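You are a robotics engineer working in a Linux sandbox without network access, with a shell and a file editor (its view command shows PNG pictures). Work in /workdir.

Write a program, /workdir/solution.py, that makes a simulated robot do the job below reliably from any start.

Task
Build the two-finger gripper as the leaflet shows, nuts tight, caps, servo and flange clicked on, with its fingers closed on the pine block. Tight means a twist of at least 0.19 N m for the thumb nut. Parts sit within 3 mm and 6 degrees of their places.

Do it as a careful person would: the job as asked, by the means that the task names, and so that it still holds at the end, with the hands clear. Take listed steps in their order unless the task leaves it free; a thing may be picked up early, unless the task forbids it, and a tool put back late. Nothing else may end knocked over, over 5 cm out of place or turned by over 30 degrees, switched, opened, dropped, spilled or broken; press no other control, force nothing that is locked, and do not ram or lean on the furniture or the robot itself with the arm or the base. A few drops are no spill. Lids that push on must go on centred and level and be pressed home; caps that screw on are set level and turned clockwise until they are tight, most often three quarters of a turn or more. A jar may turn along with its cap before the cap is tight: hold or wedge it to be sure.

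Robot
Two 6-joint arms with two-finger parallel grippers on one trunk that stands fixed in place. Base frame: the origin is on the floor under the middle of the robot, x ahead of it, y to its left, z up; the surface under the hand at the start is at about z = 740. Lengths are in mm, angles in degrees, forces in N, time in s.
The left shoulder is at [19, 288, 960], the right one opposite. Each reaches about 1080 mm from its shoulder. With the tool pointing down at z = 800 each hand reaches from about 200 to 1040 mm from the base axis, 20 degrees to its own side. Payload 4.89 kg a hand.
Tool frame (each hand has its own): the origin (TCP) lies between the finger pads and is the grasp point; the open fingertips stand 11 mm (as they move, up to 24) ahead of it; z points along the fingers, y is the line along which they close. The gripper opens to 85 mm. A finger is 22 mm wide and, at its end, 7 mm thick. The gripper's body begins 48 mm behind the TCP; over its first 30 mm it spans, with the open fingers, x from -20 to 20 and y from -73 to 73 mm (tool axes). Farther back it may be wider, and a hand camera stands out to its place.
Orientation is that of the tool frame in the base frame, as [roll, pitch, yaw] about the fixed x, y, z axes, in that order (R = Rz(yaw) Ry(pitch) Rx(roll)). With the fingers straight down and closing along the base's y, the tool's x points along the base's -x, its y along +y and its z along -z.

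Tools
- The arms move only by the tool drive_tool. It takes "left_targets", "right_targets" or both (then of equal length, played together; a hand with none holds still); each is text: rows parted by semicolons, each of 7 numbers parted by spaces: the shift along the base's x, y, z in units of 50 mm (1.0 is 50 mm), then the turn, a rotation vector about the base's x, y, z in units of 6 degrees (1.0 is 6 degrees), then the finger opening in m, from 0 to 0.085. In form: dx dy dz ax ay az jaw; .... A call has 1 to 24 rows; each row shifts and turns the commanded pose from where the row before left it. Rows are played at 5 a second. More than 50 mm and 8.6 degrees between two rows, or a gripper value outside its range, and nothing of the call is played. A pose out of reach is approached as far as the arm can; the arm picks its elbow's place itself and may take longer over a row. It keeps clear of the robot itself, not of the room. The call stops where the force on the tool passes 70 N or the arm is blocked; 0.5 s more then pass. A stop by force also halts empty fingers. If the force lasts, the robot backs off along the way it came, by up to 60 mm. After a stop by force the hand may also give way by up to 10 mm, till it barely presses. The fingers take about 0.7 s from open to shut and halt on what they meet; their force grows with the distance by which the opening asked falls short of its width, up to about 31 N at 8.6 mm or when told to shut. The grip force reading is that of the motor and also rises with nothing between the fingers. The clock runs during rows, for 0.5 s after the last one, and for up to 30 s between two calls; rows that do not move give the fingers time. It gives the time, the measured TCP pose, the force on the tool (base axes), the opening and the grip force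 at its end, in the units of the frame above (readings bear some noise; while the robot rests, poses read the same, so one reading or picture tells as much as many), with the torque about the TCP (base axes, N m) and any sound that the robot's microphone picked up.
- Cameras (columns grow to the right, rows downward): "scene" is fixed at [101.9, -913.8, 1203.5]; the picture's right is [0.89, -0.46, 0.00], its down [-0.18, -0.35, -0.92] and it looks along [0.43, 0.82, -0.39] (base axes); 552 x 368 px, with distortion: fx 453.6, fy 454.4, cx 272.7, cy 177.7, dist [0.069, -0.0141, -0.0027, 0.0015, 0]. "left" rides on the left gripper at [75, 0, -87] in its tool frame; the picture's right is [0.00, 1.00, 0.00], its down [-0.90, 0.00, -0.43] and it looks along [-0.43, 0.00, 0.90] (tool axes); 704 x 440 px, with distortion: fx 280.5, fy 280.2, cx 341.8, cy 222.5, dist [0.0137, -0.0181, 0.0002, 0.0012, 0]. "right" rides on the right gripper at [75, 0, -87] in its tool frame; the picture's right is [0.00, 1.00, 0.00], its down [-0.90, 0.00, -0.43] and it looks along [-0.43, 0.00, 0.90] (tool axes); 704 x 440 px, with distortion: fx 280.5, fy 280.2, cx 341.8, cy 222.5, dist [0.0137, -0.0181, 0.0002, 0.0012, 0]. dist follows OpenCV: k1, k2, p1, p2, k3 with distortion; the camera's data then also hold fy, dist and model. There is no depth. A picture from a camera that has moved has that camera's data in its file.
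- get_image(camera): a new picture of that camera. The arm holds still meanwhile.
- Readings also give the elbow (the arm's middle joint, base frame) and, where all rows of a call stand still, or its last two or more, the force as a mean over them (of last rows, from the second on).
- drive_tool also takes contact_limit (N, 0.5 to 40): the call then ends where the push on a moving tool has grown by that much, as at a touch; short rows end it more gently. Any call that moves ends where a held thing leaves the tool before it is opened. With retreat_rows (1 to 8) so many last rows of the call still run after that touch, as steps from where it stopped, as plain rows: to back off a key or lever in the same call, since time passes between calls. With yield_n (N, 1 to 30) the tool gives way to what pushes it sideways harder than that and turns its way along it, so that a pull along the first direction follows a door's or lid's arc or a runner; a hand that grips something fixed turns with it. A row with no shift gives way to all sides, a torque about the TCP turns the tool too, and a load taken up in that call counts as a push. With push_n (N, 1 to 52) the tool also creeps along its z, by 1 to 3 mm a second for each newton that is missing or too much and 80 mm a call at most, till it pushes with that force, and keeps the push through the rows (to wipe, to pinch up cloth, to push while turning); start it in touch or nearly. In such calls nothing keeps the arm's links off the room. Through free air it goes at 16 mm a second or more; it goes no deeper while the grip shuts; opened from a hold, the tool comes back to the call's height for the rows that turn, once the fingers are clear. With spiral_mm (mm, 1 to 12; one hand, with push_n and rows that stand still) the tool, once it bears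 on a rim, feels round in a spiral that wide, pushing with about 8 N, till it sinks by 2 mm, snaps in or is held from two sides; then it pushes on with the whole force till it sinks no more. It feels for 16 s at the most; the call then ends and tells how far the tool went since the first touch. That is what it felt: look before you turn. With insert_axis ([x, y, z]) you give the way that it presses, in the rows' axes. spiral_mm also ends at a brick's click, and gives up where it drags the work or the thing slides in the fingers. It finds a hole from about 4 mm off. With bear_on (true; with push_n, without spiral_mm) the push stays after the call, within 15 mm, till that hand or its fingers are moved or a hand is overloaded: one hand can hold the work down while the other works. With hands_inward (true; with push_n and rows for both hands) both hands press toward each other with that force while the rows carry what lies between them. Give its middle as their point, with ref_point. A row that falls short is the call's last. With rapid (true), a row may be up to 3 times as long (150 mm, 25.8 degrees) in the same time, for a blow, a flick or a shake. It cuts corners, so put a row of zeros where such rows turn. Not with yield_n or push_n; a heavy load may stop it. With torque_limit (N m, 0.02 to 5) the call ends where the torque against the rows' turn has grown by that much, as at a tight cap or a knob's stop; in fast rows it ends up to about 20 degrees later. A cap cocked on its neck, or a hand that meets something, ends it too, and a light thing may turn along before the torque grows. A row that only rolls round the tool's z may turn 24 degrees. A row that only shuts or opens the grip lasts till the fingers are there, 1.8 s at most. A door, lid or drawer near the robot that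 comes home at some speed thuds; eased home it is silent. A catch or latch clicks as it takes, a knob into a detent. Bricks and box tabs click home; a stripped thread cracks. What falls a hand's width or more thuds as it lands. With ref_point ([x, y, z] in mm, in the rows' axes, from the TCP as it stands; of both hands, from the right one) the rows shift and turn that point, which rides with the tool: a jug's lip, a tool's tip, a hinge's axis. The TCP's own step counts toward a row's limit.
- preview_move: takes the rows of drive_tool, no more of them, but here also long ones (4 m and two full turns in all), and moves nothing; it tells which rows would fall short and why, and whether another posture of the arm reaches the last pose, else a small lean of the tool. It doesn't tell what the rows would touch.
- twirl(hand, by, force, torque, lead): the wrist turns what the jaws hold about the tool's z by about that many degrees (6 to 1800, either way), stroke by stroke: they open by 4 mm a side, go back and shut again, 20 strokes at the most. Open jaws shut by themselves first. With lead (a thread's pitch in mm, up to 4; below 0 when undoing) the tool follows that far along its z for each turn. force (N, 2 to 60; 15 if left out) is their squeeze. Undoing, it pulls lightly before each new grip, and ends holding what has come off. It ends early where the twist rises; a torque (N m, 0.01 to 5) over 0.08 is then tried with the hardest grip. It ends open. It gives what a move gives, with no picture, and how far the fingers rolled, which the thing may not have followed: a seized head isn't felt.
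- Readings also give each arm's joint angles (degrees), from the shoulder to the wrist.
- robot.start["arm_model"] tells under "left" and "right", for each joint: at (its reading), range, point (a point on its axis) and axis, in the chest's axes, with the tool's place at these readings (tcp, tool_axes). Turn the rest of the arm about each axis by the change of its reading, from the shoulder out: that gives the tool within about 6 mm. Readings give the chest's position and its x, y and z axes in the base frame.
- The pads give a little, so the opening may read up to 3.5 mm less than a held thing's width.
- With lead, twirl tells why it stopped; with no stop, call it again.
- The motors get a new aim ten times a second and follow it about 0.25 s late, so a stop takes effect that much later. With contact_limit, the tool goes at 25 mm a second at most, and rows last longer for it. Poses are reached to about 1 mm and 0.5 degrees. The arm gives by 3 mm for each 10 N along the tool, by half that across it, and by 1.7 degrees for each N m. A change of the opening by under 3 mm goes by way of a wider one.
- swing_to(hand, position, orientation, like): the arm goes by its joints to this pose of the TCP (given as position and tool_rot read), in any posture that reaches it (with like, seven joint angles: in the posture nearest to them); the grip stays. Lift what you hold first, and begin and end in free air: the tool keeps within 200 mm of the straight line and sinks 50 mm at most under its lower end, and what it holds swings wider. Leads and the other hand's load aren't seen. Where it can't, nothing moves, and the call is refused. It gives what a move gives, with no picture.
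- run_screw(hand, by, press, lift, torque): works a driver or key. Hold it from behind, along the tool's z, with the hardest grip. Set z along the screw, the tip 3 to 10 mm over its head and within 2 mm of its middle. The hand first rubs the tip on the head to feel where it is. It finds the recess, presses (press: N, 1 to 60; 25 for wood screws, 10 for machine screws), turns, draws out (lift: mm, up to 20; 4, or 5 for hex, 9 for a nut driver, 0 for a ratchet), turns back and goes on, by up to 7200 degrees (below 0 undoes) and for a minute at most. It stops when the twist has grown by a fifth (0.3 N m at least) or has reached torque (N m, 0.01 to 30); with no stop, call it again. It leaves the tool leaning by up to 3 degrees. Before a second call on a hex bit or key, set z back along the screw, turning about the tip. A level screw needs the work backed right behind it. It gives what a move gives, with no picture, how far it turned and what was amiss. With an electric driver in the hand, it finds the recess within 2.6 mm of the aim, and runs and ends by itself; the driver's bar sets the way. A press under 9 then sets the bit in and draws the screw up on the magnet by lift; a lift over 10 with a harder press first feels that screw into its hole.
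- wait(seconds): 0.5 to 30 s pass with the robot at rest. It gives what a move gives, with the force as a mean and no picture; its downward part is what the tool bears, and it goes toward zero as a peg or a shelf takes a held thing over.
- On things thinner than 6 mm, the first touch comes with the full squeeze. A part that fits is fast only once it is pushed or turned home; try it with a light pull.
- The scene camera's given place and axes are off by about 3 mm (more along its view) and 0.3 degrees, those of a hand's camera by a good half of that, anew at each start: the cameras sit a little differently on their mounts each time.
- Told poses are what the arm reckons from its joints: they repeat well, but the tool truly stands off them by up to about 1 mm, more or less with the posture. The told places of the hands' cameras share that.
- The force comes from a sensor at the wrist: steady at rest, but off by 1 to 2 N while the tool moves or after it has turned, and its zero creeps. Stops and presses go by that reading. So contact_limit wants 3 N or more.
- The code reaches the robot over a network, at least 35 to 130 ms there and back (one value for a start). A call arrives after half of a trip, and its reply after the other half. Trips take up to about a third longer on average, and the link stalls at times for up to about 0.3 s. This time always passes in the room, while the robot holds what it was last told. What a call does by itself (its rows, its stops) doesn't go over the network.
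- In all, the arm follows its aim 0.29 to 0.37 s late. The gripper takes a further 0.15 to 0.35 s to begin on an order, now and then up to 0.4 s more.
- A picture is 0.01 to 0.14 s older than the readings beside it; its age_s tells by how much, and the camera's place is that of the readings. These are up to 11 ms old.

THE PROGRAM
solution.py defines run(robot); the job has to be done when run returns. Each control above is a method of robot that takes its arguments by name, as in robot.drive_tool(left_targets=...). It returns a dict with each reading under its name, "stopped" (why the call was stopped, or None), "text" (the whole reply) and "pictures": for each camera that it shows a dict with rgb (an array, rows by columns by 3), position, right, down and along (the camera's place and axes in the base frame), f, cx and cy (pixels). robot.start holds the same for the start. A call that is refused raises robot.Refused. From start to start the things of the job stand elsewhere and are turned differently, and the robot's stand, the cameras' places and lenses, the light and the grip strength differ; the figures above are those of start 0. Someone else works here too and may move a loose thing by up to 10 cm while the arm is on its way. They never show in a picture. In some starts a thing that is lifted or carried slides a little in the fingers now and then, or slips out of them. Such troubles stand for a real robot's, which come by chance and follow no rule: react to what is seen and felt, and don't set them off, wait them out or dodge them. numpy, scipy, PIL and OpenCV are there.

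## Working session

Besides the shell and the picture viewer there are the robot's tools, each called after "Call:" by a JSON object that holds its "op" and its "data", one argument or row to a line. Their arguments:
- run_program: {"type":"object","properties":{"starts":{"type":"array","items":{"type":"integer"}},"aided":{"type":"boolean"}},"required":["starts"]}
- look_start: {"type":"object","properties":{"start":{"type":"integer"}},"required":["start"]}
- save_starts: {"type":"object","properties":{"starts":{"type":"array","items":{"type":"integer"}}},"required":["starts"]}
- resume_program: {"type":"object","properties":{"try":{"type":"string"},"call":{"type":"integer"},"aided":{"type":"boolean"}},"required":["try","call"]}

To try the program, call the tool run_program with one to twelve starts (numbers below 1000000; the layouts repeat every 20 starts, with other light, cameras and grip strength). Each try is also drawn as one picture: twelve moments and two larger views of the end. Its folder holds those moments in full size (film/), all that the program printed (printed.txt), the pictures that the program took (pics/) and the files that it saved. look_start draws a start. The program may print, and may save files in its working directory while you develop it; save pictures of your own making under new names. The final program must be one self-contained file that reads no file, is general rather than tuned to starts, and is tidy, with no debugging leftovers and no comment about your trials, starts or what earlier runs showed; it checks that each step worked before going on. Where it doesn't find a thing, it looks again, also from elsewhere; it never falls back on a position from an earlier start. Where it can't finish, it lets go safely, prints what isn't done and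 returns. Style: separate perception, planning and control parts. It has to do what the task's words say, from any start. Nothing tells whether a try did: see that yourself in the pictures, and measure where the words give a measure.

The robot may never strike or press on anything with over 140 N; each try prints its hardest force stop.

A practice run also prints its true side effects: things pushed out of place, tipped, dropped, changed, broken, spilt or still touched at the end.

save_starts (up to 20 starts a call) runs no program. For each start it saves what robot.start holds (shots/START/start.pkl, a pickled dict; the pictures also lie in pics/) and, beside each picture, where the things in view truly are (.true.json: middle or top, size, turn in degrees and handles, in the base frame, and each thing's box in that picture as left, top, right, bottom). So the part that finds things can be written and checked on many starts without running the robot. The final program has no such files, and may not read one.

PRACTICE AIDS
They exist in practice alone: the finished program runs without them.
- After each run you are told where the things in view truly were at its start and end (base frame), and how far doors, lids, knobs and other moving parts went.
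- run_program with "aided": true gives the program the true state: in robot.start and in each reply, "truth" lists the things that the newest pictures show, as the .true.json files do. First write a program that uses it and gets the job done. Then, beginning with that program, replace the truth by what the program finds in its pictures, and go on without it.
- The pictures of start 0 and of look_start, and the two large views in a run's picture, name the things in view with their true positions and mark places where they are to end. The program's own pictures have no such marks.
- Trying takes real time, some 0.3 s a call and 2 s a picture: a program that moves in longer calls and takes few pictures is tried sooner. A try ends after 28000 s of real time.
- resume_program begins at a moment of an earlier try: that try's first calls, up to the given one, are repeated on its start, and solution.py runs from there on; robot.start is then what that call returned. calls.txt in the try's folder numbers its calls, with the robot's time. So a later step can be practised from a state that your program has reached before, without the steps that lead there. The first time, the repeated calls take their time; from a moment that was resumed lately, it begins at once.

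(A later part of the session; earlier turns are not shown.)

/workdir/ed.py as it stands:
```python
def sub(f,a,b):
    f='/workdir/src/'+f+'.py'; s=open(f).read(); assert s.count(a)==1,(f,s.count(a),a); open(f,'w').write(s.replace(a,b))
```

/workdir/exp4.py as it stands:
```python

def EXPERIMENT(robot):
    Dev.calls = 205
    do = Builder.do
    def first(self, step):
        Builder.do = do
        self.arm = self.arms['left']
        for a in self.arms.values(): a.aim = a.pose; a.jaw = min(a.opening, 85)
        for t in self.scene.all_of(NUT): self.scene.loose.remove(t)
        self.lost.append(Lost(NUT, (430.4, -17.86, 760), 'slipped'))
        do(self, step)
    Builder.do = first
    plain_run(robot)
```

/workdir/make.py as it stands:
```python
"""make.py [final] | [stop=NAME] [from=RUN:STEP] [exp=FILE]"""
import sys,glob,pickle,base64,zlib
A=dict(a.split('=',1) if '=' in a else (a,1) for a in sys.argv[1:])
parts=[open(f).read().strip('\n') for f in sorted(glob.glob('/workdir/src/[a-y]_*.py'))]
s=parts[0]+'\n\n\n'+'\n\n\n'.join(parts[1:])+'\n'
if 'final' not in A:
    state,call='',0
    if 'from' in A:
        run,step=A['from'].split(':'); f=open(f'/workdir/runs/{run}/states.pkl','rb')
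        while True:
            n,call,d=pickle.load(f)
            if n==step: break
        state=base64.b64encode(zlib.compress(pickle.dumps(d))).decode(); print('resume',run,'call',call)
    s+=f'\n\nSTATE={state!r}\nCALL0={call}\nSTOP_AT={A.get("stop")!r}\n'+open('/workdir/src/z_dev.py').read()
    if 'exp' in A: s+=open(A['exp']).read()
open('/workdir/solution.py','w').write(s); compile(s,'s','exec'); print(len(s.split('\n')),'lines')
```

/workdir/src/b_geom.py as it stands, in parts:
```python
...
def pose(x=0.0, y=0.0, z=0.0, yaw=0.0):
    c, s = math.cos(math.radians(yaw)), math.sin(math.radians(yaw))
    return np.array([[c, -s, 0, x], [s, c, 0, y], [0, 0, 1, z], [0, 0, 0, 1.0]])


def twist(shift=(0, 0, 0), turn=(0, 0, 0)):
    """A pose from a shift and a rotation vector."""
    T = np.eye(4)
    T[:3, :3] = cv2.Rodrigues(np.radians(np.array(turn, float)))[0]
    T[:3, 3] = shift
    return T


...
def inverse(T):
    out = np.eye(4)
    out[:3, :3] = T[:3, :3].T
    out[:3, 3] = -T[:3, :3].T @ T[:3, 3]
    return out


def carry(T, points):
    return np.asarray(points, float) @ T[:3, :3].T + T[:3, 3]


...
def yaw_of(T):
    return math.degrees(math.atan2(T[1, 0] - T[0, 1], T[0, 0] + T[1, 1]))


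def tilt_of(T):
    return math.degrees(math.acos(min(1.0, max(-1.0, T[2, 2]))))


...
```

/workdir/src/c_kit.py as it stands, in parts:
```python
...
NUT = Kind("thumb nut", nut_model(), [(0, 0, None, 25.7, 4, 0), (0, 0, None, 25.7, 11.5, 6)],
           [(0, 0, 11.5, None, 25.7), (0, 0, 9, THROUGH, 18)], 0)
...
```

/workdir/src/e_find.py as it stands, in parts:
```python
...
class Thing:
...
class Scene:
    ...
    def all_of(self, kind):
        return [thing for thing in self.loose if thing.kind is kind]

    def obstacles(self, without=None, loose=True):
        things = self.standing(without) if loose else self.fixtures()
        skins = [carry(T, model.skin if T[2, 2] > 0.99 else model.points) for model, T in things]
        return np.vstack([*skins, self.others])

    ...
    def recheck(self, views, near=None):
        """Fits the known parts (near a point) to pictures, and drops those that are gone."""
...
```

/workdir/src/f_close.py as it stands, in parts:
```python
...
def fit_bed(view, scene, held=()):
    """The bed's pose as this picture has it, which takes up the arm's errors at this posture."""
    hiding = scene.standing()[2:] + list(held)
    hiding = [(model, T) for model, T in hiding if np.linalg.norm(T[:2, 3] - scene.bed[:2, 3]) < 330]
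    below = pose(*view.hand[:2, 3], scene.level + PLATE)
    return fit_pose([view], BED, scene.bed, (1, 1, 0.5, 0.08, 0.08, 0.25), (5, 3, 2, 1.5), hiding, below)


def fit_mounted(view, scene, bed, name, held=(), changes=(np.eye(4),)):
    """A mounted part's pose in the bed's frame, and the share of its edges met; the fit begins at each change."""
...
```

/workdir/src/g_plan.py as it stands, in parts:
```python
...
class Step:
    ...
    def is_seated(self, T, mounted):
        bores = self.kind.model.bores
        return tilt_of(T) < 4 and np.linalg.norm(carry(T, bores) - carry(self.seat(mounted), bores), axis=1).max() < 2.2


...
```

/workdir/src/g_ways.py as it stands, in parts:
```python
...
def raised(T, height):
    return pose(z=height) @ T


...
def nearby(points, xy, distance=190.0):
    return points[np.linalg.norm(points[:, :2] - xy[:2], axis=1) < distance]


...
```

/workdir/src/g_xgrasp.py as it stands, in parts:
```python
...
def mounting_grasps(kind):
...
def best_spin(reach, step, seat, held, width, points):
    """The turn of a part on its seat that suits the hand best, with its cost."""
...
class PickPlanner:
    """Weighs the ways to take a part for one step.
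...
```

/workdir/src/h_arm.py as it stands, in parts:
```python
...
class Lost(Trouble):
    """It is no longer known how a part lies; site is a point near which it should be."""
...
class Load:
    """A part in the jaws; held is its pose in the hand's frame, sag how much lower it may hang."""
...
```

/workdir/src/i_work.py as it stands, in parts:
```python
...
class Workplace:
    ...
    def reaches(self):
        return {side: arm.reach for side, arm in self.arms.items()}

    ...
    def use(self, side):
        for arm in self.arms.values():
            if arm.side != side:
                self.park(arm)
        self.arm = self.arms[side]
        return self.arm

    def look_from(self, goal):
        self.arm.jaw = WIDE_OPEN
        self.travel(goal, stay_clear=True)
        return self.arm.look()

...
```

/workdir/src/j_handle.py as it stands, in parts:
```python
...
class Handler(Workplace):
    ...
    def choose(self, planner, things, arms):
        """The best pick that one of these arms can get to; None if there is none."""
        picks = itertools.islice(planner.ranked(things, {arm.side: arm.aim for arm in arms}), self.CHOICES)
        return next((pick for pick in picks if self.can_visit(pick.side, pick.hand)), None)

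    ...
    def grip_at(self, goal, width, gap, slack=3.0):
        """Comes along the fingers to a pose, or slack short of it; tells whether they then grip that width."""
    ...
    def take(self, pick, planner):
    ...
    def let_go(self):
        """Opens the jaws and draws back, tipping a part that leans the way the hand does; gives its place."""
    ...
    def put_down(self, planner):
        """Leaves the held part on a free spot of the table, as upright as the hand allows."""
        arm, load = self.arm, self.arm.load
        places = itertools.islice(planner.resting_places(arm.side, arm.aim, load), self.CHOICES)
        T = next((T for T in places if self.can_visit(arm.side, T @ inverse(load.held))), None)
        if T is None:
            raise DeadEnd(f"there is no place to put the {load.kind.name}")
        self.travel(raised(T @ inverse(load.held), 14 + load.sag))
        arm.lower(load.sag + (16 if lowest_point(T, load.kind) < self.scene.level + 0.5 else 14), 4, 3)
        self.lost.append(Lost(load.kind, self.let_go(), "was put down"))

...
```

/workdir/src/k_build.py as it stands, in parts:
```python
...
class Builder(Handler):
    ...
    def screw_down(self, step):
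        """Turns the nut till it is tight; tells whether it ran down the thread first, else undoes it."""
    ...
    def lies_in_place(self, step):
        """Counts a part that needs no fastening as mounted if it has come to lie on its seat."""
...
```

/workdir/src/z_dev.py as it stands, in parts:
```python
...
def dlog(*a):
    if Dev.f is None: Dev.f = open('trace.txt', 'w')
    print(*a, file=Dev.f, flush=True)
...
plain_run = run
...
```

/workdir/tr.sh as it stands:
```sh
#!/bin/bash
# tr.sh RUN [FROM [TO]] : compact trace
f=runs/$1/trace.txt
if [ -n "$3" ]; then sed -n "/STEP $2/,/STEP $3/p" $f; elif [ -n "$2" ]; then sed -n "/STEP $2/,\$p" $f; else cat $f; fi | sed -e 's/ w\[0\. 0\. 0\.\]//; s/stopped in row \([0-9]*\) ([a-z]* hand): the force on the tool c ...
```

```bash
cd /workdir && sed -n 1,12p runs/025_start50/trace.txt | cut -c1-190; W=170 ./tr.sh 025_start50 | grep -B9 -A1 -m1 "TROUBLE 235"; cat src/g_plan.py
```

```text
STEP front thumb nut call 205 real 14 cpu 0
TROUBLE 205 the thumb nut slipped
   206 t521.1 l  n1 d[ 0.13 -0.12 20.  ] w[0. 0. 0.] j24.0  -> [494.8  31.3 851.7] y-30.0 F [-0.4, -0.5, -0.5] M [0.07, -0.05, 0.0] o 23.5 0.2  
   207 t522.1 l  n1 d[ 0.    0.   17.42] w[0. 0. 0.] j24.0  -> [494.5  31.5 868.9] y-30.0 F [-0.2, -0.2, 0.0] M [0.04, -0.04, -0.02] o 23.5 0.0  
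   208 t525.3 l  n7 d[-55.01 -48.73  70.  ] w[-0.22 -0.45 30.  ] j85.0  -> [439.2 -17.2 938.8] y-0.3 F [-2.8, -1.0, -0.6] M [0.16, -0.4, 0.05] o 85.2 0.0  
   209 LOOK 0 ['look_from', 'look_down', 'look_round', 'hunt']
   210 t529.0 l  n14 d[-11.64 -14.91 -80.  ] w[ 0.    0.   83.72] j85.0  -> [428.1 -31.6 858.7] y83.3 F [-7.5, -2.4, -2.5] M [0.4, -1.07, 0.16] o 85.2 0.0  
   211 LOOK 1 ['look_from', 'look_round', 'hunt', 'find']
   212 t533.8 l  n19 d[-10.45  23.78   0.  ] w[   0.    0. -120.] j85.0  -> [416.9  -8.6 858.6] y-36.4 F [0.2, 0.1, -0.3] M [-0.02, 0.02, 0.0] o 85.2 0.0  
   213 LOOK 2 ['look_from', 'look_round', 'hunt', 'find']
   214 t538.5 l  n19 d[25.82 -2.84  0.  ] w[   0.    0. -120.] j85.0  -> [443.4 -12.1 858.8] y-156.4 F [4.9, 2.2, 2.0] M [-0.34, 0.7, -0.12] o 85.2 0.1  
   215 LOOK 3 ['look_from', 'look_round', 'hunt', 'find']
 settled [-0.62 0.36 -0.37] [ 0.18 -0.14 0.04]
 229 t585.0 l n5 d[ 0.15 -0.32 -20.35] j37.7 {'cl': 5.0} -> [495.5 31.3 808.9] y-155.2 F [0.4, 0.7, 1.3] o 37.7 0.0 
 230 t586.7 l n3 d[0. 0. 0.] j13.7 -> [494.9 32.3 808.9] y-155.2 F [-0.6, 4.1, 0.8] o 25.7 35.4 
 231 LOOK 9 ['take', 'do', 'first', 'build']
 held [ 0.2 0.02 0.02 -0. -0.09 -0. ] 0.79
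 232 t588.1 l n5 d[ 0. 0. 30.] j13.7 {'cl': 14} -> [495. 32.3 808.9] y-155.2 F [-1.2, 1.8, 1.4] o 25.7 35.8 STOP r3 
 233 t589.1 l n1 d[0. 0. 0.64] j13.7 {'cl': 5.0} -> [495. 32.3 808.9] y-155.2 F [-2.9, 3.3, -0.1] o 25.7 36.0 
 234 t590.9 l n1 d[0. 0. 0.] j31.7 -> [495. 32.3 808.9] y-155.3 F [-0.2, 0.1, 0.1] o 31.7 0.1 
 235 t592.0 l n2 d[-0.1 0.38 20. ] j31.7 -> [495.7 31.9 829.7] y-155.3 F [-0.8, 0.2, -0.3] o 31.7 0.0 
TROUBLE 235 the thumb nut couldn't be taken
 236 t593.2 l n2 d[-0.1 0.38 20. ] j31.7 -> [494.9 32.4 849.7] y-155.3 F [-0.1, -0.1, -0.8] o 31.7 0.1 
# ======================================================================================
# Planning: the leaflet's steps
# ======================================================================================

SIDES = (("red", -1), ("blue", 1))


class Step:
    """One part to mount.

    seat(mounted) is its pose on the bed, which may follow the parts named in rests_on; lead_in is
    how far above its seat it can first touch; finish is "drop", "click" or "screw"; peek is how
    far the hand has to go aside for its camera to see the seat.
    """

    def __init__(self, name, kind, seat, lead_in, finish="drop", rests_on=(), peek=0.0):
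        self.name, self.kind, self.seat = name, kind, seat
        self.lead_in, self.finish, self.rests_on, self.peek = lead_in, finish, rests_on, peek

    def is_seated(self, T, mounted):
        bores = self.kind.model.bores
        return tilt_of(T) < 4 and np.linalg.norm(carry(T, bores) - carry(self.seat(mounted), bores), axis=1).max() < 2.2


def pinion_seat(mounted):
    """The pinion turned so that a gap of it faces the blue gear's nearest tooth."""
    toward = math.degrees(math.atan2(PINION_PIN[1] - GEAR_PIN[1], PINION_PIN[0] - GEAR_PIN[0]))
    past = wrap(BLUE_TOOTH + yaw_of(mounted["blue gear link"].pose) - toward, GEAR_PITCH)
    return pose(*PINION_PIN, PLATE, toward + 180 + PINION_PITCH / 2 - past * PINION_PITCH / GEAR_PITCH)


def finger_seat(colour, side):
    def seat(mounted):
        a, b = (carry(mounted[f"{colour} {link} link"].pose, (LINK_LENGTH, 0, 0)) for link in ("gear", "plain"))
        yaw = math.degrees(math.atan2(b[1] - a[1], b[0] - a[0]) - math.atan2(-side * 12, 37))
        return pose(*(a + b)[:2] / 2, LINK_TOP, yaw) @ pose(-18.5, side * 6)
    return seat


def leaflet_steps():
    def fixed(*where):
        return lambda mounted: pose(*where)

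    def turned_as(name, x, y, sense=1):
        return lambda mounted: pose(x, y, PLATE, sense * yaw_of(mounted[name].pose))

    def on_finger(name, x, y):
        return lambda mounted: mounted[name].pose @ pose(x, y, FINGER_TOP - LINK_TOP)

    steps = [Step("red gear link", RED_GEAR, fixed(GEAR_PIN[0], -GEAR_PIN[1], PLATE, -OPEN_ANGLE), 10),
             Step("blue gear link", BLUE_GEAR, turned_as("red gear link", *GEAR_PIN, -1), 10,
                  rests_on=["red gear link"])]
    steps += [Step(f"{colour} plain link", LINK, turned_as(f"{colour} gear link", LINK_PIN[0], side * LINK_PIN[1]), 10)
              for colour, side in SIDES]
    steps += [Step("drive pinion", PINION, pinion_seat, 10, rests_on=["blue gear link"]),
              Step("gear cover", COVER, fixed(0, 0, SHOULDER), 16.4)]
    steps += [Step(f"{which} thumb nut", NUT, fixed(x, 0, COVER_TOP), 8.4, "screw")
              for which, x in zip(("rear", "front"), STUDS)]
    steps += [Step("flange", FLANGE, fixed(FLANGE_PINS[0], 0, PLATE), 14.3, "click"),
              Step("servo", SERVO, fixed(*PINION_PIN, COVER_TOP), 6.8, "click")]
    steps += [Step(f"{colour} finger", kind, finger_seat(colour, side), 18.5,
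                   rests_on=[f"{colour} gear link", f"{colour} plain link"])
              for (colour, side), kind in zip(SIDES, (RED_FINGER, BLUE_FINGER))]
    steps += [Step(f"{which} {colour} cap", CAP, on_finger(f"{colour} finger", x, -side * y), 8.5, "click",
                   [f"{colour} finger"])
              for colour, side in SIDES for which, x, y in (("rear", 0, 0), ("front", 37, 12))]
    steps += [Step(f"{colour} pad", PAD, on_finger(f"{colour} finger", BLADE[0], -side * BLADE[1]), 22,
                   rests_on=[f"{colour} finger"], peek=42) for colour, side in SIDES]
    return steps + [Step("pine block", BLOCK, fixed(POCKET, 0, 10), 16.7)]


def swung(mounted, links, yaw):
    """The mounted parts as they stand when these links are at a yaw."""
    moved = dict(mounted)
    for name in links:
        moved[name] = Thing(mounted[name].kind, pose(*mounted[name].pose[:3, 3], yaw))
    for step in leaflet_steps():
        if step.name in carried_by(mounted, links):
            moved[step.name] = Thing(step.kind, step.seat(moved))
    return moved


def carried_by(mounted, links):
    """The finger on these links, and its caps and pad, as far as they are mounted."""
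    colour = links[0].split()[0]
    return [name for name in mounted if colour in name.split() and "link" not in name]


def swinging_links(mounted, colour):
    """The mounted links of one side, in groups that swing as one."""
    links = [name for name in (f"{colour} gear link", f"{colour} plain link") if name in mounted]
    return [links] if f"{colour} finger" in mounted else [[name] for name in links]


def link_out_of_line(mounted, slack):
    """A link that has been knocked round, and the yaw that it should have; None if there is none."""
    for colour, side in SIDES:
        for name, *_ in swinging_links(mounted, colour):
            yaw, limit = side * OPEN_ANGLE, 4
            if "plain" in name:
                yaw, limit = yaw_of(mounted[f"{colour} gear link"].pose), 1.4
            if abs(yaw_of(mounted[name].pose) - yaw) > limit + slack:
                return name, yaw
    return None


def pad_gap(mounted, colour):
    """How far a pad stands off the block."""
    middle = (inverse(mounted["pine block"].pose) @ mounted[f"{colour} pad"].pose)[:3, 3]
    return abs(middle[1]) - BLOCK.model.high[1] - PAD.model.high[1]


def cap_push(mounted, colour, side):
    """The points, in the bed's frame, through which the rear cap's outer side is pushed to shut a finger."""
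    angles = np.linspace(side * yaw_of(mounted[f"{colour} gear link"].pose) + 9, SHUT_ANGLE - 0.5, 12)
    return [(GEAR_PIN[0] + x, side * (GEAR_PIN[1] + y + CAP.model.high[1]), FINGER_TOP + 3)
            for x, y in LINK_LENGTH * np.column_stack([np.cos(np.radians(angles)), np.sin(np.radians(angles))])]


def pad_push(mounted, colour, side):
    """The points through which a pad's outer face is pushed to lay it against the block."""
    x, y = mounted[f"{colour} pad"].pose[:2, 3]
    gap = pad_gap(mounted, colour)
    return [(x, y + side * (PAD.model.high[1] + off), FINGER_TOP + 3) for off in np.linspace(7, -gap - 0.6, 10)]
```

```bash
cd /workdir && python - <<'E'
from ed import sub
sub('g_plan','''    def is_seated(self, T, mounted):
        bores = self.kind.model.bores
        return tilt_of(T) < 4 and np.linalg.norm(carry(T, bores) - carry(self.seat(mounted), bores), axis=1).max() < 2.2
''','''    def is_seated(self, T, mounted):
        """Whether a part at this pose on the bed lies on its seat, or a nut on its thread."""
        bores, on_thread = self.kind.model.bores, self.finish == "screw"
        misses = carry(T, bores) - carry(self.seat(mounted), bores)
        misses[:, 2] -= misses[:, 2].clip(0, self.lead_in * on_thread)
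        return tilt_of(T) < (10 if on_thread else 4) and np.linalg.norm(misses, axis=1).max() < 2.2
''')
sub('k_build','''        part = Thing(step.kind, step.seat(scene.mounted) @ pose(yaw=spin))
        if step.finish == "screw":
            holds = self.screw_down(step)
        else:
            self.let_go()
            holds = step.finish == "drop" or self.link.snaps > snaps
        scene.mounted[step.name] = part
        view = self.look_from(raised(goal, 55))
        part.pose, support = fit_mounted(view, scene, fit_bed(view, scene)[0], step.name)
        if not holds or step.finish == "drop" and support < 0.42:
            del scene.mounted[step.name]
            raise Lost(step.kind, carry(seat, step.kind.model.middle), "doesn't sit right")
''','''        if step.finish == "screw":
            holds = self.screw_down(step)
        else:
            self.let_go()
            holds = step.finish == "drop" or self.link.snaps > snaps
        self.confirm(step, spin, goal, holds)

    def confirm(self, step, spin, goal, holds):
        """Looks at the part that the hand has just left at the goal, and counts it as mounted if it sits right."""
        scene, seat = self.scene, step.seat(self.scene.mounted)
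        part = scene.mounted[step.name] = Thing(step.kind, seat @ pose(yaw=spin))
        view = self.look_from(raised(goal, 55))
        part.pose, support = fit_mounted(view, scene, fit_bed(view, scene)[0], step.name)
        if not holds or step.finish == "drop" and support < 0.42:
            del scene.mounted[step.name]
            raise Lost(step.kind, carry(scene.bed @ seat, step.kind.model.middle), "doesn't sit right")
''')
sub('k_build','''    def lies_in_place(self, step):
        """Counts a part that needs no fastening as mounted if it has come to lie on its seat."""
        scene = self.scene
        for thing in scene.all_of(step.kind) if step.finish == "drop" else ():
            T = inverse(scene.bed) @ thing.pose
            if step.is_seated(T, scene.mounted):
                scene.loose.remove(thing)
                scene.mounted[step.name] = Thing(step.kind, pose(*T[:2, 3], step.seat(scene.mounted)[2, 3], yaw_of(T)))
                return True
        return False
''','''    def screw_in_place(self, step, height):
        """Grips a nut that stands on its thread, so high over its seat, and runs it down."""
        scene, grasp = self.scene, next(mounting_grasps(NUT))
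        seat, held = raised(scene.bed @ step.seat(scene.mounted), height), inverse(grasp.hand)
        points = nearby(scene.obstacles(), seat[:2, 3], 260)
        (_, spin), side = min((best_spin(reach, step, seat, held, grasp.width, points), side)
                              for side, reach in self.reaches.items())
        arm, goal = self.use(side), seat @ pose(yaw=spin) @ grasp.hand
        if not self.grip_at(goal, grasp.width, 6):
            raise Lost(NUT, carry(seat, NUT.model.middle), "couldn't be gripped on its stud")
        arm.load, arm.aim = Load(NUT, grasp.width, held), arm.pose
        self.confirm(step, spin, goal, self.screw_down(step))

    def finish_in_place(self, step):
        """Takes a part that has come to lie on its seat for mounted, a nut once it is run down; tells if it did."""
        scene, seat = self.scene, step.seat(self.scene.mounted)
        for thing in scene.all_of(step.kind) if step.finish != "click" else ():
            T = inverse(scene.bed) @ thing.pose
            if step.is_seated(T, scene.mounted):
                scene.loose.remove(thing)
                if step.finish == "screw":
                    self.screw_in_place(step, T[2, 3] - seat[2, 3])
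                else:
                    scene.mounted[step.name] = Thing(step.kind, pose(*T[:2, 3], seat[2, 3], yaw_of(T)))
                return True
        return False
''')
sub('k_build','self.lies_in_place(step)','self.finish_in_place(step)')
E
grep -n "bores" src/b_geom.py; python make.py from=023_start50:"front thumb nut" exp=exp4.py stop=flange; head -30 exp2.py
```

```text
215:        self.bores = np.array([(*hole.mean(0), 0) for solid in solids for hole in solid.holes] or [(0, 0, 0)])
resume 023_start50 call 195
2632 lines

def EXPERIMENT(robot):
    b = Builder(robot); b.prepare(); scene = b.scene
    rng = np.random.default_rng(int(abs(scene.bed[0, 3] * 1000)) % 9973)
    steps = {s.kind: s for s in leaflet_steps()}
    things = [t for t in scene.loose if t.kind is not BLOCK]; rng.shuffle(things)
    beds = [-80, 165, 40]; base_others = scene.others; extra = np.zeros((0, 3))
    for n, thing in enumerate(things[:15]):
        try:
            kind = thing.kind; Dev.step = f'drop{n}:{kind.name}'; dlog('STEP', Dev.step)
            planner = PickPlanner(scene, b.reaches, Step('x', kind, lambda m: pose(0, 0, 200), 10))
            hands = {s: a.aim for s, a in b.arms.items()}
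            pick = planner.best([thing], hands)
            if pick is None or not pick.direct or pick.cost > 100: continue
            arm = b.use(pick.side); v = b.look_from(pick.hand @ pose(z=55))
            T, g = scene.judge([v], kind, thing.pose, thing)
            if g is None or g < 0.55: dlog('gone'); scene.update([v], thing.middle); continue
            thing.pose = T; pick = planner.best([thing], {arm.side: arm.aim})
            if pick is None or not pick.direct: continue
            b.take(pick); load = arm.load
            if beds and n % 2 == 0 and arm.reach.stretch(scene.bed @ pose(beds[-1])) < 8:
                at = carry(scene.bed, (beds.pop(), rng.uniform(-45, 45), 0))
                H = pose(*at, arm.reach.heading(at) + rng.uniform(-120, 120))
                H[:2, 3] -= (H @ load.held @ twist(kind.model.middle))[:2, 3] - at[:2]
                H[2, 3] = clear_height(H, arm.boxes, scene.obstacles()); b.travel(H)
            else:
                H = raised(arm.aim, 70); arm.go(H, 24)
                H = H @ twist(turn=(rng.uniform(-15, 15), rng.uniform(45, 60), 0))
                if not arm.reach.allows(H): H = arm.aim @ twist(turn=(0, -35, 0))
                H[2, 3] = max(clear_height(H, arm.boxes, scene.obstacles(), 12), scene.level + 14 - lowest_corner(H, arm.boxes))
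```

Call:
{"op": "resume_program", "data": {
  "try": "023_start50",
  "call": 205
}}

```text
start 50: the program ran to its end; ended at 766 s after 30 calls; force stops 0; side effects: none; picture: runs/026_start50/film.png
truly, at the start (base frame, mm): blue gear link middle [615.0, 294.0, 754.0], turned -102.0 degrees; plain link middle [328.0, 253.0, 754.0], turned 8.0 degrees; blue finger middle [314.0, 72.0, 756.0], turned 93.0 degrees; finger pad middle [640.0, 384.0, 752.0], turned -135.0 degrees; red gear link middle [533.0, -284.0, 754.0], turned 161.0 degrees; plain link middle [349.0, -372.0, 754.0], turned -36.0 degrees; red finger middle [427.0, -293.0, 756.0], turned 87.0 degrees; finger pad middle [323.0, -231.0, 752.0], turned 102.0 degrees; drive pinion middle [369.0, 80.0, 752.0], turned -18.0 degrees; gear cover middle [492.0, 589.0, 747.0], turned -23.0 degrees; pine block middle [591.0, -452.0, 786.0], turned -104.0 degrees; pivot cap middle [576.0, 388.0, 748.0], turned -67.0 degrees; pivot cap middle [631.0, 54.0, 748.0], turned 34.0 degrees; thumb nut middle [347.0, -82.0, 749.0], turned -66.0 degrees; pivot cap middle [274.0, -48.0, 748.0], turned -80.0 degrees; pivot cap middle [632.0, -96.0, 748.0], turned -86.0 degrees
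truly, at the end (base frame, mm): blue gear link middle [531.0, 77.0, 770.0], turned -47.0 degrees; plain link middle [465.0, 33.0, 770.0], turned -132.0 degrees; blue finger middle [314.0, 72.0, 756.0], turned 93.0 degrees; finger pad middle [640.0, 384.0, 752.0], turned -135.0 degrees; red gear link middle [459.0, 76.0, 770.0], turned -132.0 degrees; plain link middle [526.0, 33.0, 770.0], turned -48.0 degrees; red finger middle [427.0, -293.0, 756.0], turned 87.0 degrees; finger pad middle [323.0, -231.0, 752.0], turned 102.0 degrees; drive pinion middle [507.0, 127.0, 768.0], turned 44.0 degrees; gear cover middle [495.0, 102.0, 774.0], turned -90.0 degrees; pine block middle [591.0, -452.0, 786.0], turned -104.0 degrees; pivot cap middle [576.0, 388.0, 748.0], turned -67.0 degrees; pivot cap middle [631.0, 54.0, 748.0], turned 34.0 degrees; thumb nut middle [495.0, 32.0, 783.0], turned -79.0 degrees; pivot cap middle [274.0, -48.0, 748.0], turned -80.0 degrees; pivot cap middle [632.0, -96.0, 748.0], turned -86.0 degrees
calls 235 step flange real 276
```

```bash
cd /workdir && cat > exp5.py <<'E'

def EXPERIMENT(robot):
    do = Builder.do
    def flipped(self, step):
        about = {'rear thumb nut': 11.5, 'front thumb nut': 11.5, 'rear red cap': 7.75, 'front blue cap': 7.75, 'drive pinion': 5}.get(step.name)
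        if about and self.scene.all_of(step.kind):
            t = self.scene.all_of(step.kind)[0]; planner = PickPlanner(self.scene, self.reaches, step)
            try:
                pick = self.choose(planner, [t], self.arms.values())
                self.scene.recheck([self.look_from(pick.hand @ pose(z=55))], t.middle)
                if t in self.scene.loose:
                    t.pose = t.pose @ pose(z=about) @ twist(turn=(180, 0, 0)) @ pose(z=-about)
                    pick = self.choose(planner, [t], self.arms.values())
                    dlog('FLIP', step.name)
                    if pick: self.take(pick, planner)
                    else: t.pose = t.pose @ pose(z=about) @ twist(turn=(180, 0, 0)) @ pose(z=-about)
            except Lost as lost: self.lost.append(lost)
            except Trouble: pass
        do(self, step)
    Builder.do = flipped
    plain_run(robot)
E
python make.py exp=exp5.py
```

```text
2640 lines
```

Call:
{"op": "run_program", "data": {
  "starts": [1,9,13,16]
}}

```text
start 1: the program ran to its end; ended at 1941 s after 835 calls; force stops 0; side effects: none; picture: runs/027_start1/film.png
truly, at the start (base frame, mm): blue gear link middle [573.0, 322.0, 754.0], turned 66.0 degrees; plain link middle [736.0, 205.0, 754.0], turned 49.0 degrees; blue finger middle [426.0, 165.0, 756.0], turned -52.0 degrees; finger pad middle [639.0, 157.0, 752.0], turned 169.0 degrees; red gear link middle [426.0, -309.0, 754.0], turned 66.0 degrees; plain link middle [489.0, -498.0, 754.0], turned 19.0 degrees; red finger middle [437.0, -415.0, 756.0], turned -14.0 degrees; finger pad middle [510.0, -571.0, 752.0], turned -170.0 degrees; drive pinion middle [446.0, 309.0, 752.0], turned -40.0 degrees; gear cover middle [642.0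, 482.0, 747.0], turned -172.0 degrees; pine block middle [683.0, -336.0, 786.0], turned 115.0 degrees; pivot cap middle [739.0, 139.0, 748.0], turned -163.0 degrees; pivot cap middle [593.0, 208.0, 748.0], turned 4.0 degrees; thumb nut middle [417.0, 255.0, 749.0], turned -7.0 degrees; pivot cap middle [384.0, -34.0, 748.0], turned 179.0 degrees; pivot cap middle [471.0, -17.0, 748.0], turned 3.0 degrees
truly, at the end (base frame, mm): blue gear link middle [628.0, -26.0, 770.0], turned -59.0 degrees; plain link middle [621.0, -71.0, 770.0], turned -59.0 degrees; blue finger middle [641.0, -111.0, 782.0], turned -91.0 degrees; finger pad middle [632.0, -156.0, 788.0], turned -90.0 degrees; red gear link middle [562.0, -26.0, 770.0], turned -121.0 degrees; plain link middle [569.0, -71.0, 770.0], turned -120.0 degrees; red finger middle [550.0, -111.0, 782.0], turned -90.0 degrees; finger pad middle [557.0, -156.0, 788.0], turned -90.0 degrees; gear cover middle [595.0, 2.0, 774.0], turned -90.0 degrees; pine block middle [595.0, -175.0, 796.0], turned 90.0 degrees; pivot cap middle [635.0, -94.0, 784.0], turned -174.0 degrees; pivot cap middle [543.0, -57.0, 784.0], turned 107.0 degrees; thumb nut middle [595.0, 72.0, 783.0], turned 74.0 degrees; pivot cap middle [555.0, -94.0, 784.0], turned 176.0 degrees; pivot cap middle [647.0, -57.0, 784.0], turned -37.0 degrees; thumb nut middle [595.0, -68.0, 783.0], turned 116.0 degrees
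calls 835 step end real 2339

start 9: the program ran to its end; ended at 1790 s after 791 calls; force stops 0; side effects: none; picture: runs/027_start9/film.png
truly, at the start (base frame, mm): blue gear link middle [707.0, 402.0, 754.0], turned -104.0 degrees; plain link middle [535.0, 273.0, 754.0], turned -88.0 degrees; blue finger middle [673.0, 216.0, 756.0], turned -60.0 degrees; finger pad middle [530.0, 361.0, 752.0], turned -176.0 degrees; red gear link middle [678.0, -467.0, 754.0], turned -166.0 degrees; plain link middle [393.0, -538.0, 754.0], turned 37.0 degrees; red finger middle [483.0, -341.0, 756.0], turned -100.0 degrees; finger pad middle [614.0, -240.0, 752.0], turned -167.0 degrees; drive pinion middle [684.0, 78.0, 752.0], turned 42.0 degrees; gear cover middle [461.0, 486.0, 747.0], turned -21.0 degrees; pine block middle [367.0, -259.0, 786.0], turned -101.0 degrees; pivot cap middle [333.0, -91.0, 748.0], turned 139.0 degrees; pivot cap middle [435.0, -34.0, 748.0], turned -139.0 degrees; thumb nut middle [409.0, 89.0, 749.0], turned -56.0 degrees; pivot cap middle [388.0, -12.0, 748.0], turned -78.0 degrees; pivot cap middle [388.0, -61.0, 748.0], turned 59.0 degrees
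truly, at the end (base frame, mm): blue gear link middle [578.0, 24.0, 770.0], turned -60.0 degrees; plain link middle [519.0, -20.0, 770.0], turned -121.0 degrees; blue finger middle [590.0, -62.0, 782.0], turned -91.0 degrees; finger pad middle [507.0, -105.0, 788.0], turned 90.0 degrees; red gear link middle [512.0, 25.0, 770.0], turned -121.0 degrees; plain link middle [571.0, -21.0, 770.0], turned -60.0 degrees; red finger middle [499.0, -61.0, 782.0], turned -90.0 degrees; finger pad middle [582.0, -106.0, 788.0], turned -90.0 degrees; gear cover middle [545.0, 52.0, 774.0], turned -90.0 degrees; pine block middle [544.0, -125.0, 796.0], turned -90.0 degrees; pivot cap middle [493.0, -7.0, 784.0], turned 70.0 degrees; pivot cap middle [505.0, -44.0, 784.0], turned -128.0 degrees; thumb nut middle [545.0, 122.0, 783.0], turned 43.0 degrees; pivot cap middle [584.0, -45.0, 784.0], turned -134.0 degrees; pivot cap middle [596.0, -8.0, 784.0], turned 79.0 degrees; thumb nut middle [545.0, -18.0, 783.0], turned -150.0 degrees
calls 791 step end real 2179

start 13: the program ran to its end; ended at 1763 s after 767 calls; force stops 0; side effects: none; picture: runs/027_start13/film.png
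truly, at the start (base frame, mm): blue gear link middle [700.0, 352.0, 754.0], turned -56.0 degrees; plain link middle [639.0, 154.0, 754.0], turned -86.0 degrees; blue finger middle [508.0, 326.0, 756.0], turned -22.0 degrees; finger pad middle [350.0, 14.0, 752.0], turned -151.0 degrees; red gear link middle [587.0, -272.0, 754.0], turned -165.0 degrees; plain link middle [289.0, -35.0, 754.0], turned -109.0 degrees; red finger middle [439.0, -277.0, 756.0], turned -26.0 degrees; finger pad middle [319.0, -334.0, 752.0], turned -115.0 degrees; drive pinion middle [396.0, 295.0, 752.0], turned 89.0 degrees; gear cover middle [590.0, 471.0, 747.0], turned 1.0 degrees; pine block middle [393.0, -494.0, 786.0], turned -75.0 degrees; pivot cap middle [325.0, 195.0, 748.0], turned -31.0 degrees; pivot cap middle [351.0, 252.0, 748.0], turned -24.0 degrees; thumb nut middle [294.0, -125.0, 749.0], turned 102.0 degrees; pivot cap middle [344.0, -90.0, 748.0], turned -34.0 degrees; pivot cap middle [460.0, -350.0, 748.0], turned -174.0 degrees
truly, at the end (base frame, mm): blue gear link middle [528.0, 24.0, 770.0], turned -59.0 degrees; plain link middle [521.0, -21.0, 770.0], turned -60.0 degrees; blue finger middle [540.0, -61.0, 782.0], turned -91.0 degrees; finger pad middle [457.0, -105.0, 788.0], turned -90.0 degrees; red gear link middle [461.0, 24.0, 770.0], turned -121.0 degrees; plain link middle [469.0, -20.0, 770.0], turned -121.0 degrees; red finger middle [449.0, -61.0, 782.0], turned -89.0 degrees; finger pad middle [532.0, -106.0, 788.0], turned -90.0 degrees; gear cover middle [495.0, 52.0, 774.0], turned -90.0 degrees; pine block middle [495.0, -125.0, 796.0], turned -90.0 degrees; pivot cap middle [442.0, -7.0, 784.0], turned 66.0 degrees; pivot cap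 middle [455.0, -44.0, 784.0], turned -42.0 degrees; thumb nut middle [495.0, 122.0, 783.0], turned -133.0 degrees; pivot cap middle [547.0, -7.0, 784.0], turned -16.0 degrees; pivot cap middle [535.0, -44.0, 784.0], turned 99.0 degrees; thumb nut middle [495.0, -18.0, 783.0], turned -73.0 degrees
calls 767 step end real 2107

start 16: the program ran to its end; ended at 1866 s after 822 calls; force stops 0; side effects: none; picture: runs/027_start16/film.png
truly, at the start (base frame, mm): blue gear link middle [649.0, 341.0, 754.0], turned -3.0 degrees; plain link middle [715.0, 214.0, 754.0], turned -37.0 degrees; blue finger middle [422.0, 397.0, 756.0], turned 64.0 degrees; finger pad middle [605.0, 506.0, 752.0], turned -69.0 degrees; red gear link middle [735.0, -141.0, 754.0], turned -59.0 degrees; plain link middle [672.0, -274.0, 754.0], turned -39.0 degrees; red finger middle [448.0, -104.0, 756.0], turned -87.0 degrees; finger pad middle [465.0, -244.0, 752.0], turned -61.0 degrees; drive pinion middle [432.0, 60.0, 752.0], turned -95.0 degrees; gear cover middle [587.0, 603.0, 747.0], turned 9.0 degrees; pine block middle [475.0, -353.0, 786.0], turned 155.0 degrees; pivot cap middle [397.0, 148.0, 748.0], turned 117.0 degrees; pivot cap middle [418.0, 299.0, 748.0], turned -168.0 degrees; thumb nut middle [563.0, 324.0, 749.0], turned -94.0 degrees; pivot cap middle [740.0, -31.0, 748.0], turned 48.0 degrees; pivot cap middle [387.0, -81.0, 748.0], turned 44.0 degrees
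truly, at the end (base frame, mm): blue gear link middle [628.0, 124.0, 770.0], turned -60.0 degrees; plain link middle [569.0, 80.0, 770.0], turned -121.0 degrees; blue finger middle [640.0, 38.0, 782.0], turned -91.0 degrees; finger pad middle [557.0, -5.0, 788.0], turned 90.0 degrees; red gear link middle [562.0, 125.0, 770.0], turned -121.0 degrees; plain link middle [621.0, 79.0, 770.0], turned -60.0 degrees; red finger middle [549.0, 39.0, 782.0], turned -89.0 degrees; finger pad middle [632.0, -6.0, 788.0], turned -90.0 degrees; drive pinion middle [607.0, 177.0, 769.0], turned 26.0 degrees; gear cover middle [595.0, 151.0, 774.0], turned -90.0 degrees; pine block middle [594.0, -25.0, 796.0], turned 90.0 degrees; pivot cap middle [543.0, 93.0, 784.0], turned -147.0 degrees; pivot cap middle [554.0, 56.0, 784.0], turned -159.0 degrees; thumb nut middle [595.0, 222.0, 783.0], turned 116.0 degrees; pivot cap middle [634.0, 55.0, 784.0], turned 109.0 degrees; pivot cap middle [646.0, 92.0, 784.0], turned 61.0 degrees
calls 822 step end real 2258
```

```bash
cd /workdir; for s in 1 9 13 16; do echo "== $s"; grep -E "FLIP|TROUBLE|hunt " runs/027_start$s/trace.txt | sed -E 's/ site .* tilt/ t/; s/TROUBLE [0-9]+ the//; s/grade/g/; s/thumb |pivot |drive //; s/was put down/down/' | tr '\n' ';' | cut -c1-1300; echo; done
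```

```text
== 1
FLIP pinion; pinion down; hunt pinion t 130 low -0.4 g 0.70; pinion down; hunt pinion t 1 low 0.3 g 0.77; pinion has slipped; hunt pinion t 1 low 0.4 g 0.78;FLIP rear nut; nut down; hunt nut t 95 low -1.0 g 0.79; nut down; hunt nut t 3 low -1.0 g 0.92;FLIP front nut; nut down; hunt nut t 91 low -0.5 g 0.75; nut down; hunt nut t 2 low -0.8 g 0.91;FLIP rear red cap; cap down; hunt cap t 91 low 0.7 g 1.07; cap down; hunt cap t 0 low 0.5 g 0.99;FLIP front blue cap; cap down; hunt cap t 92 low 0.6 g 1.03; cap has slipped; hunt cap t 175 low -0.0 g 0.93; cap down; hunt cap t 93 low 0.5 g 1.08; cap down; hunt cap t 1 low 0.0 g 1.00;

== 9
FLIP pinion; pinion down; hunt pinion t 128 low -0.7 g 0.66; pinion down; hunt pinion t 0 low 0.4 g 0.74; gear cover has slipped; hunt gear cover t 0 low 0.1 g 0.77; hunt gear cover t 0 low 0.1 g 0.77;FLIP rear nut; nut down; hunt nut t 90 low -0.3 g 0.79; nut down; hunt nut t 3 low -0.5 g 0.93;FLIP front nut; nut down; hunt nut t 92 low -0.5 g 0.82; nut down; hunt nut t 3 low -0.7 g 0.93;FLIP rear red cap; cap down; hunt cap t 89 low 1.1 g 1.05; cap down; hunt cap t 1 low 0.1 g 1.00;FLIP front blue cap; cap down; hunt cap t 95 low 0.5 g 1.04; cap down; hunt cap t 2 low 0.2 g 1.00;

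== 13
FLIP pinion; pinion has slipped; hunt pinion t 129 low -0.6 g 0.68; pinion down; hunt pinion t 1 low 0.6 g 0.79;FLIP rear nut; nut down; hunt nut t 94 low -0.6 g 0.75; nut down; hunt nut t 1 low -0.4 g 0.89;FLIP front nut; nut down; hunt nut t 95 low -0.9 g 0.78; nut down; hunt nut t 1 low -0.6 g 0.90;FLIP rear red cap; cap down; hunt cap t 95 low 0.3 g 1.03; cap down; hunt cap t 2 low 0.1 g 0.98;FLIP front blue cap; cap down; hunt cap t 86 low 0.5 g 1.03; cap down; hunt cap t 2 low 0.0 g 1.00; finger pad down; hunt finger pad t 1 low 0.2 g 0.92;

== 16
 blue gear link has slipped; hunt blue gear link t 0 low 0.3 g 0.84; blue gear link has slipped; hunt blue gear link t 16 low 0.3 g 0.80; blue gear link down; hunt blue gear link t 0 low 0.3 g 0.86;FLIP pinion; pinion down; hunt pinion t 129 low 0.2 g 0.70; pinion down; hunt pinion t 1 low 0.7 g 0.77;FLIP rear nut; nut down; hunt nut t 90 low -0.5 g 0.81; nut down; hunt nut t 2 low -0.6 g 0.88;FLIP front nut; nut down; hunt nut t 94 low -1.2 g 0.82; nut down; hunt nut t 0 low -0.8 g 0.92;FLIP rear red cap; cap down; hunt cap t 92 low 0.8 g 1.06; cap down; hunt cap t 0 low 0.1 g 1.01;FLIP front blue cap; cap down; hunt cap t 93 low 0.4 g 1.02; cap down; hunt cap t 1 low 0.1 g 1.01;
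```

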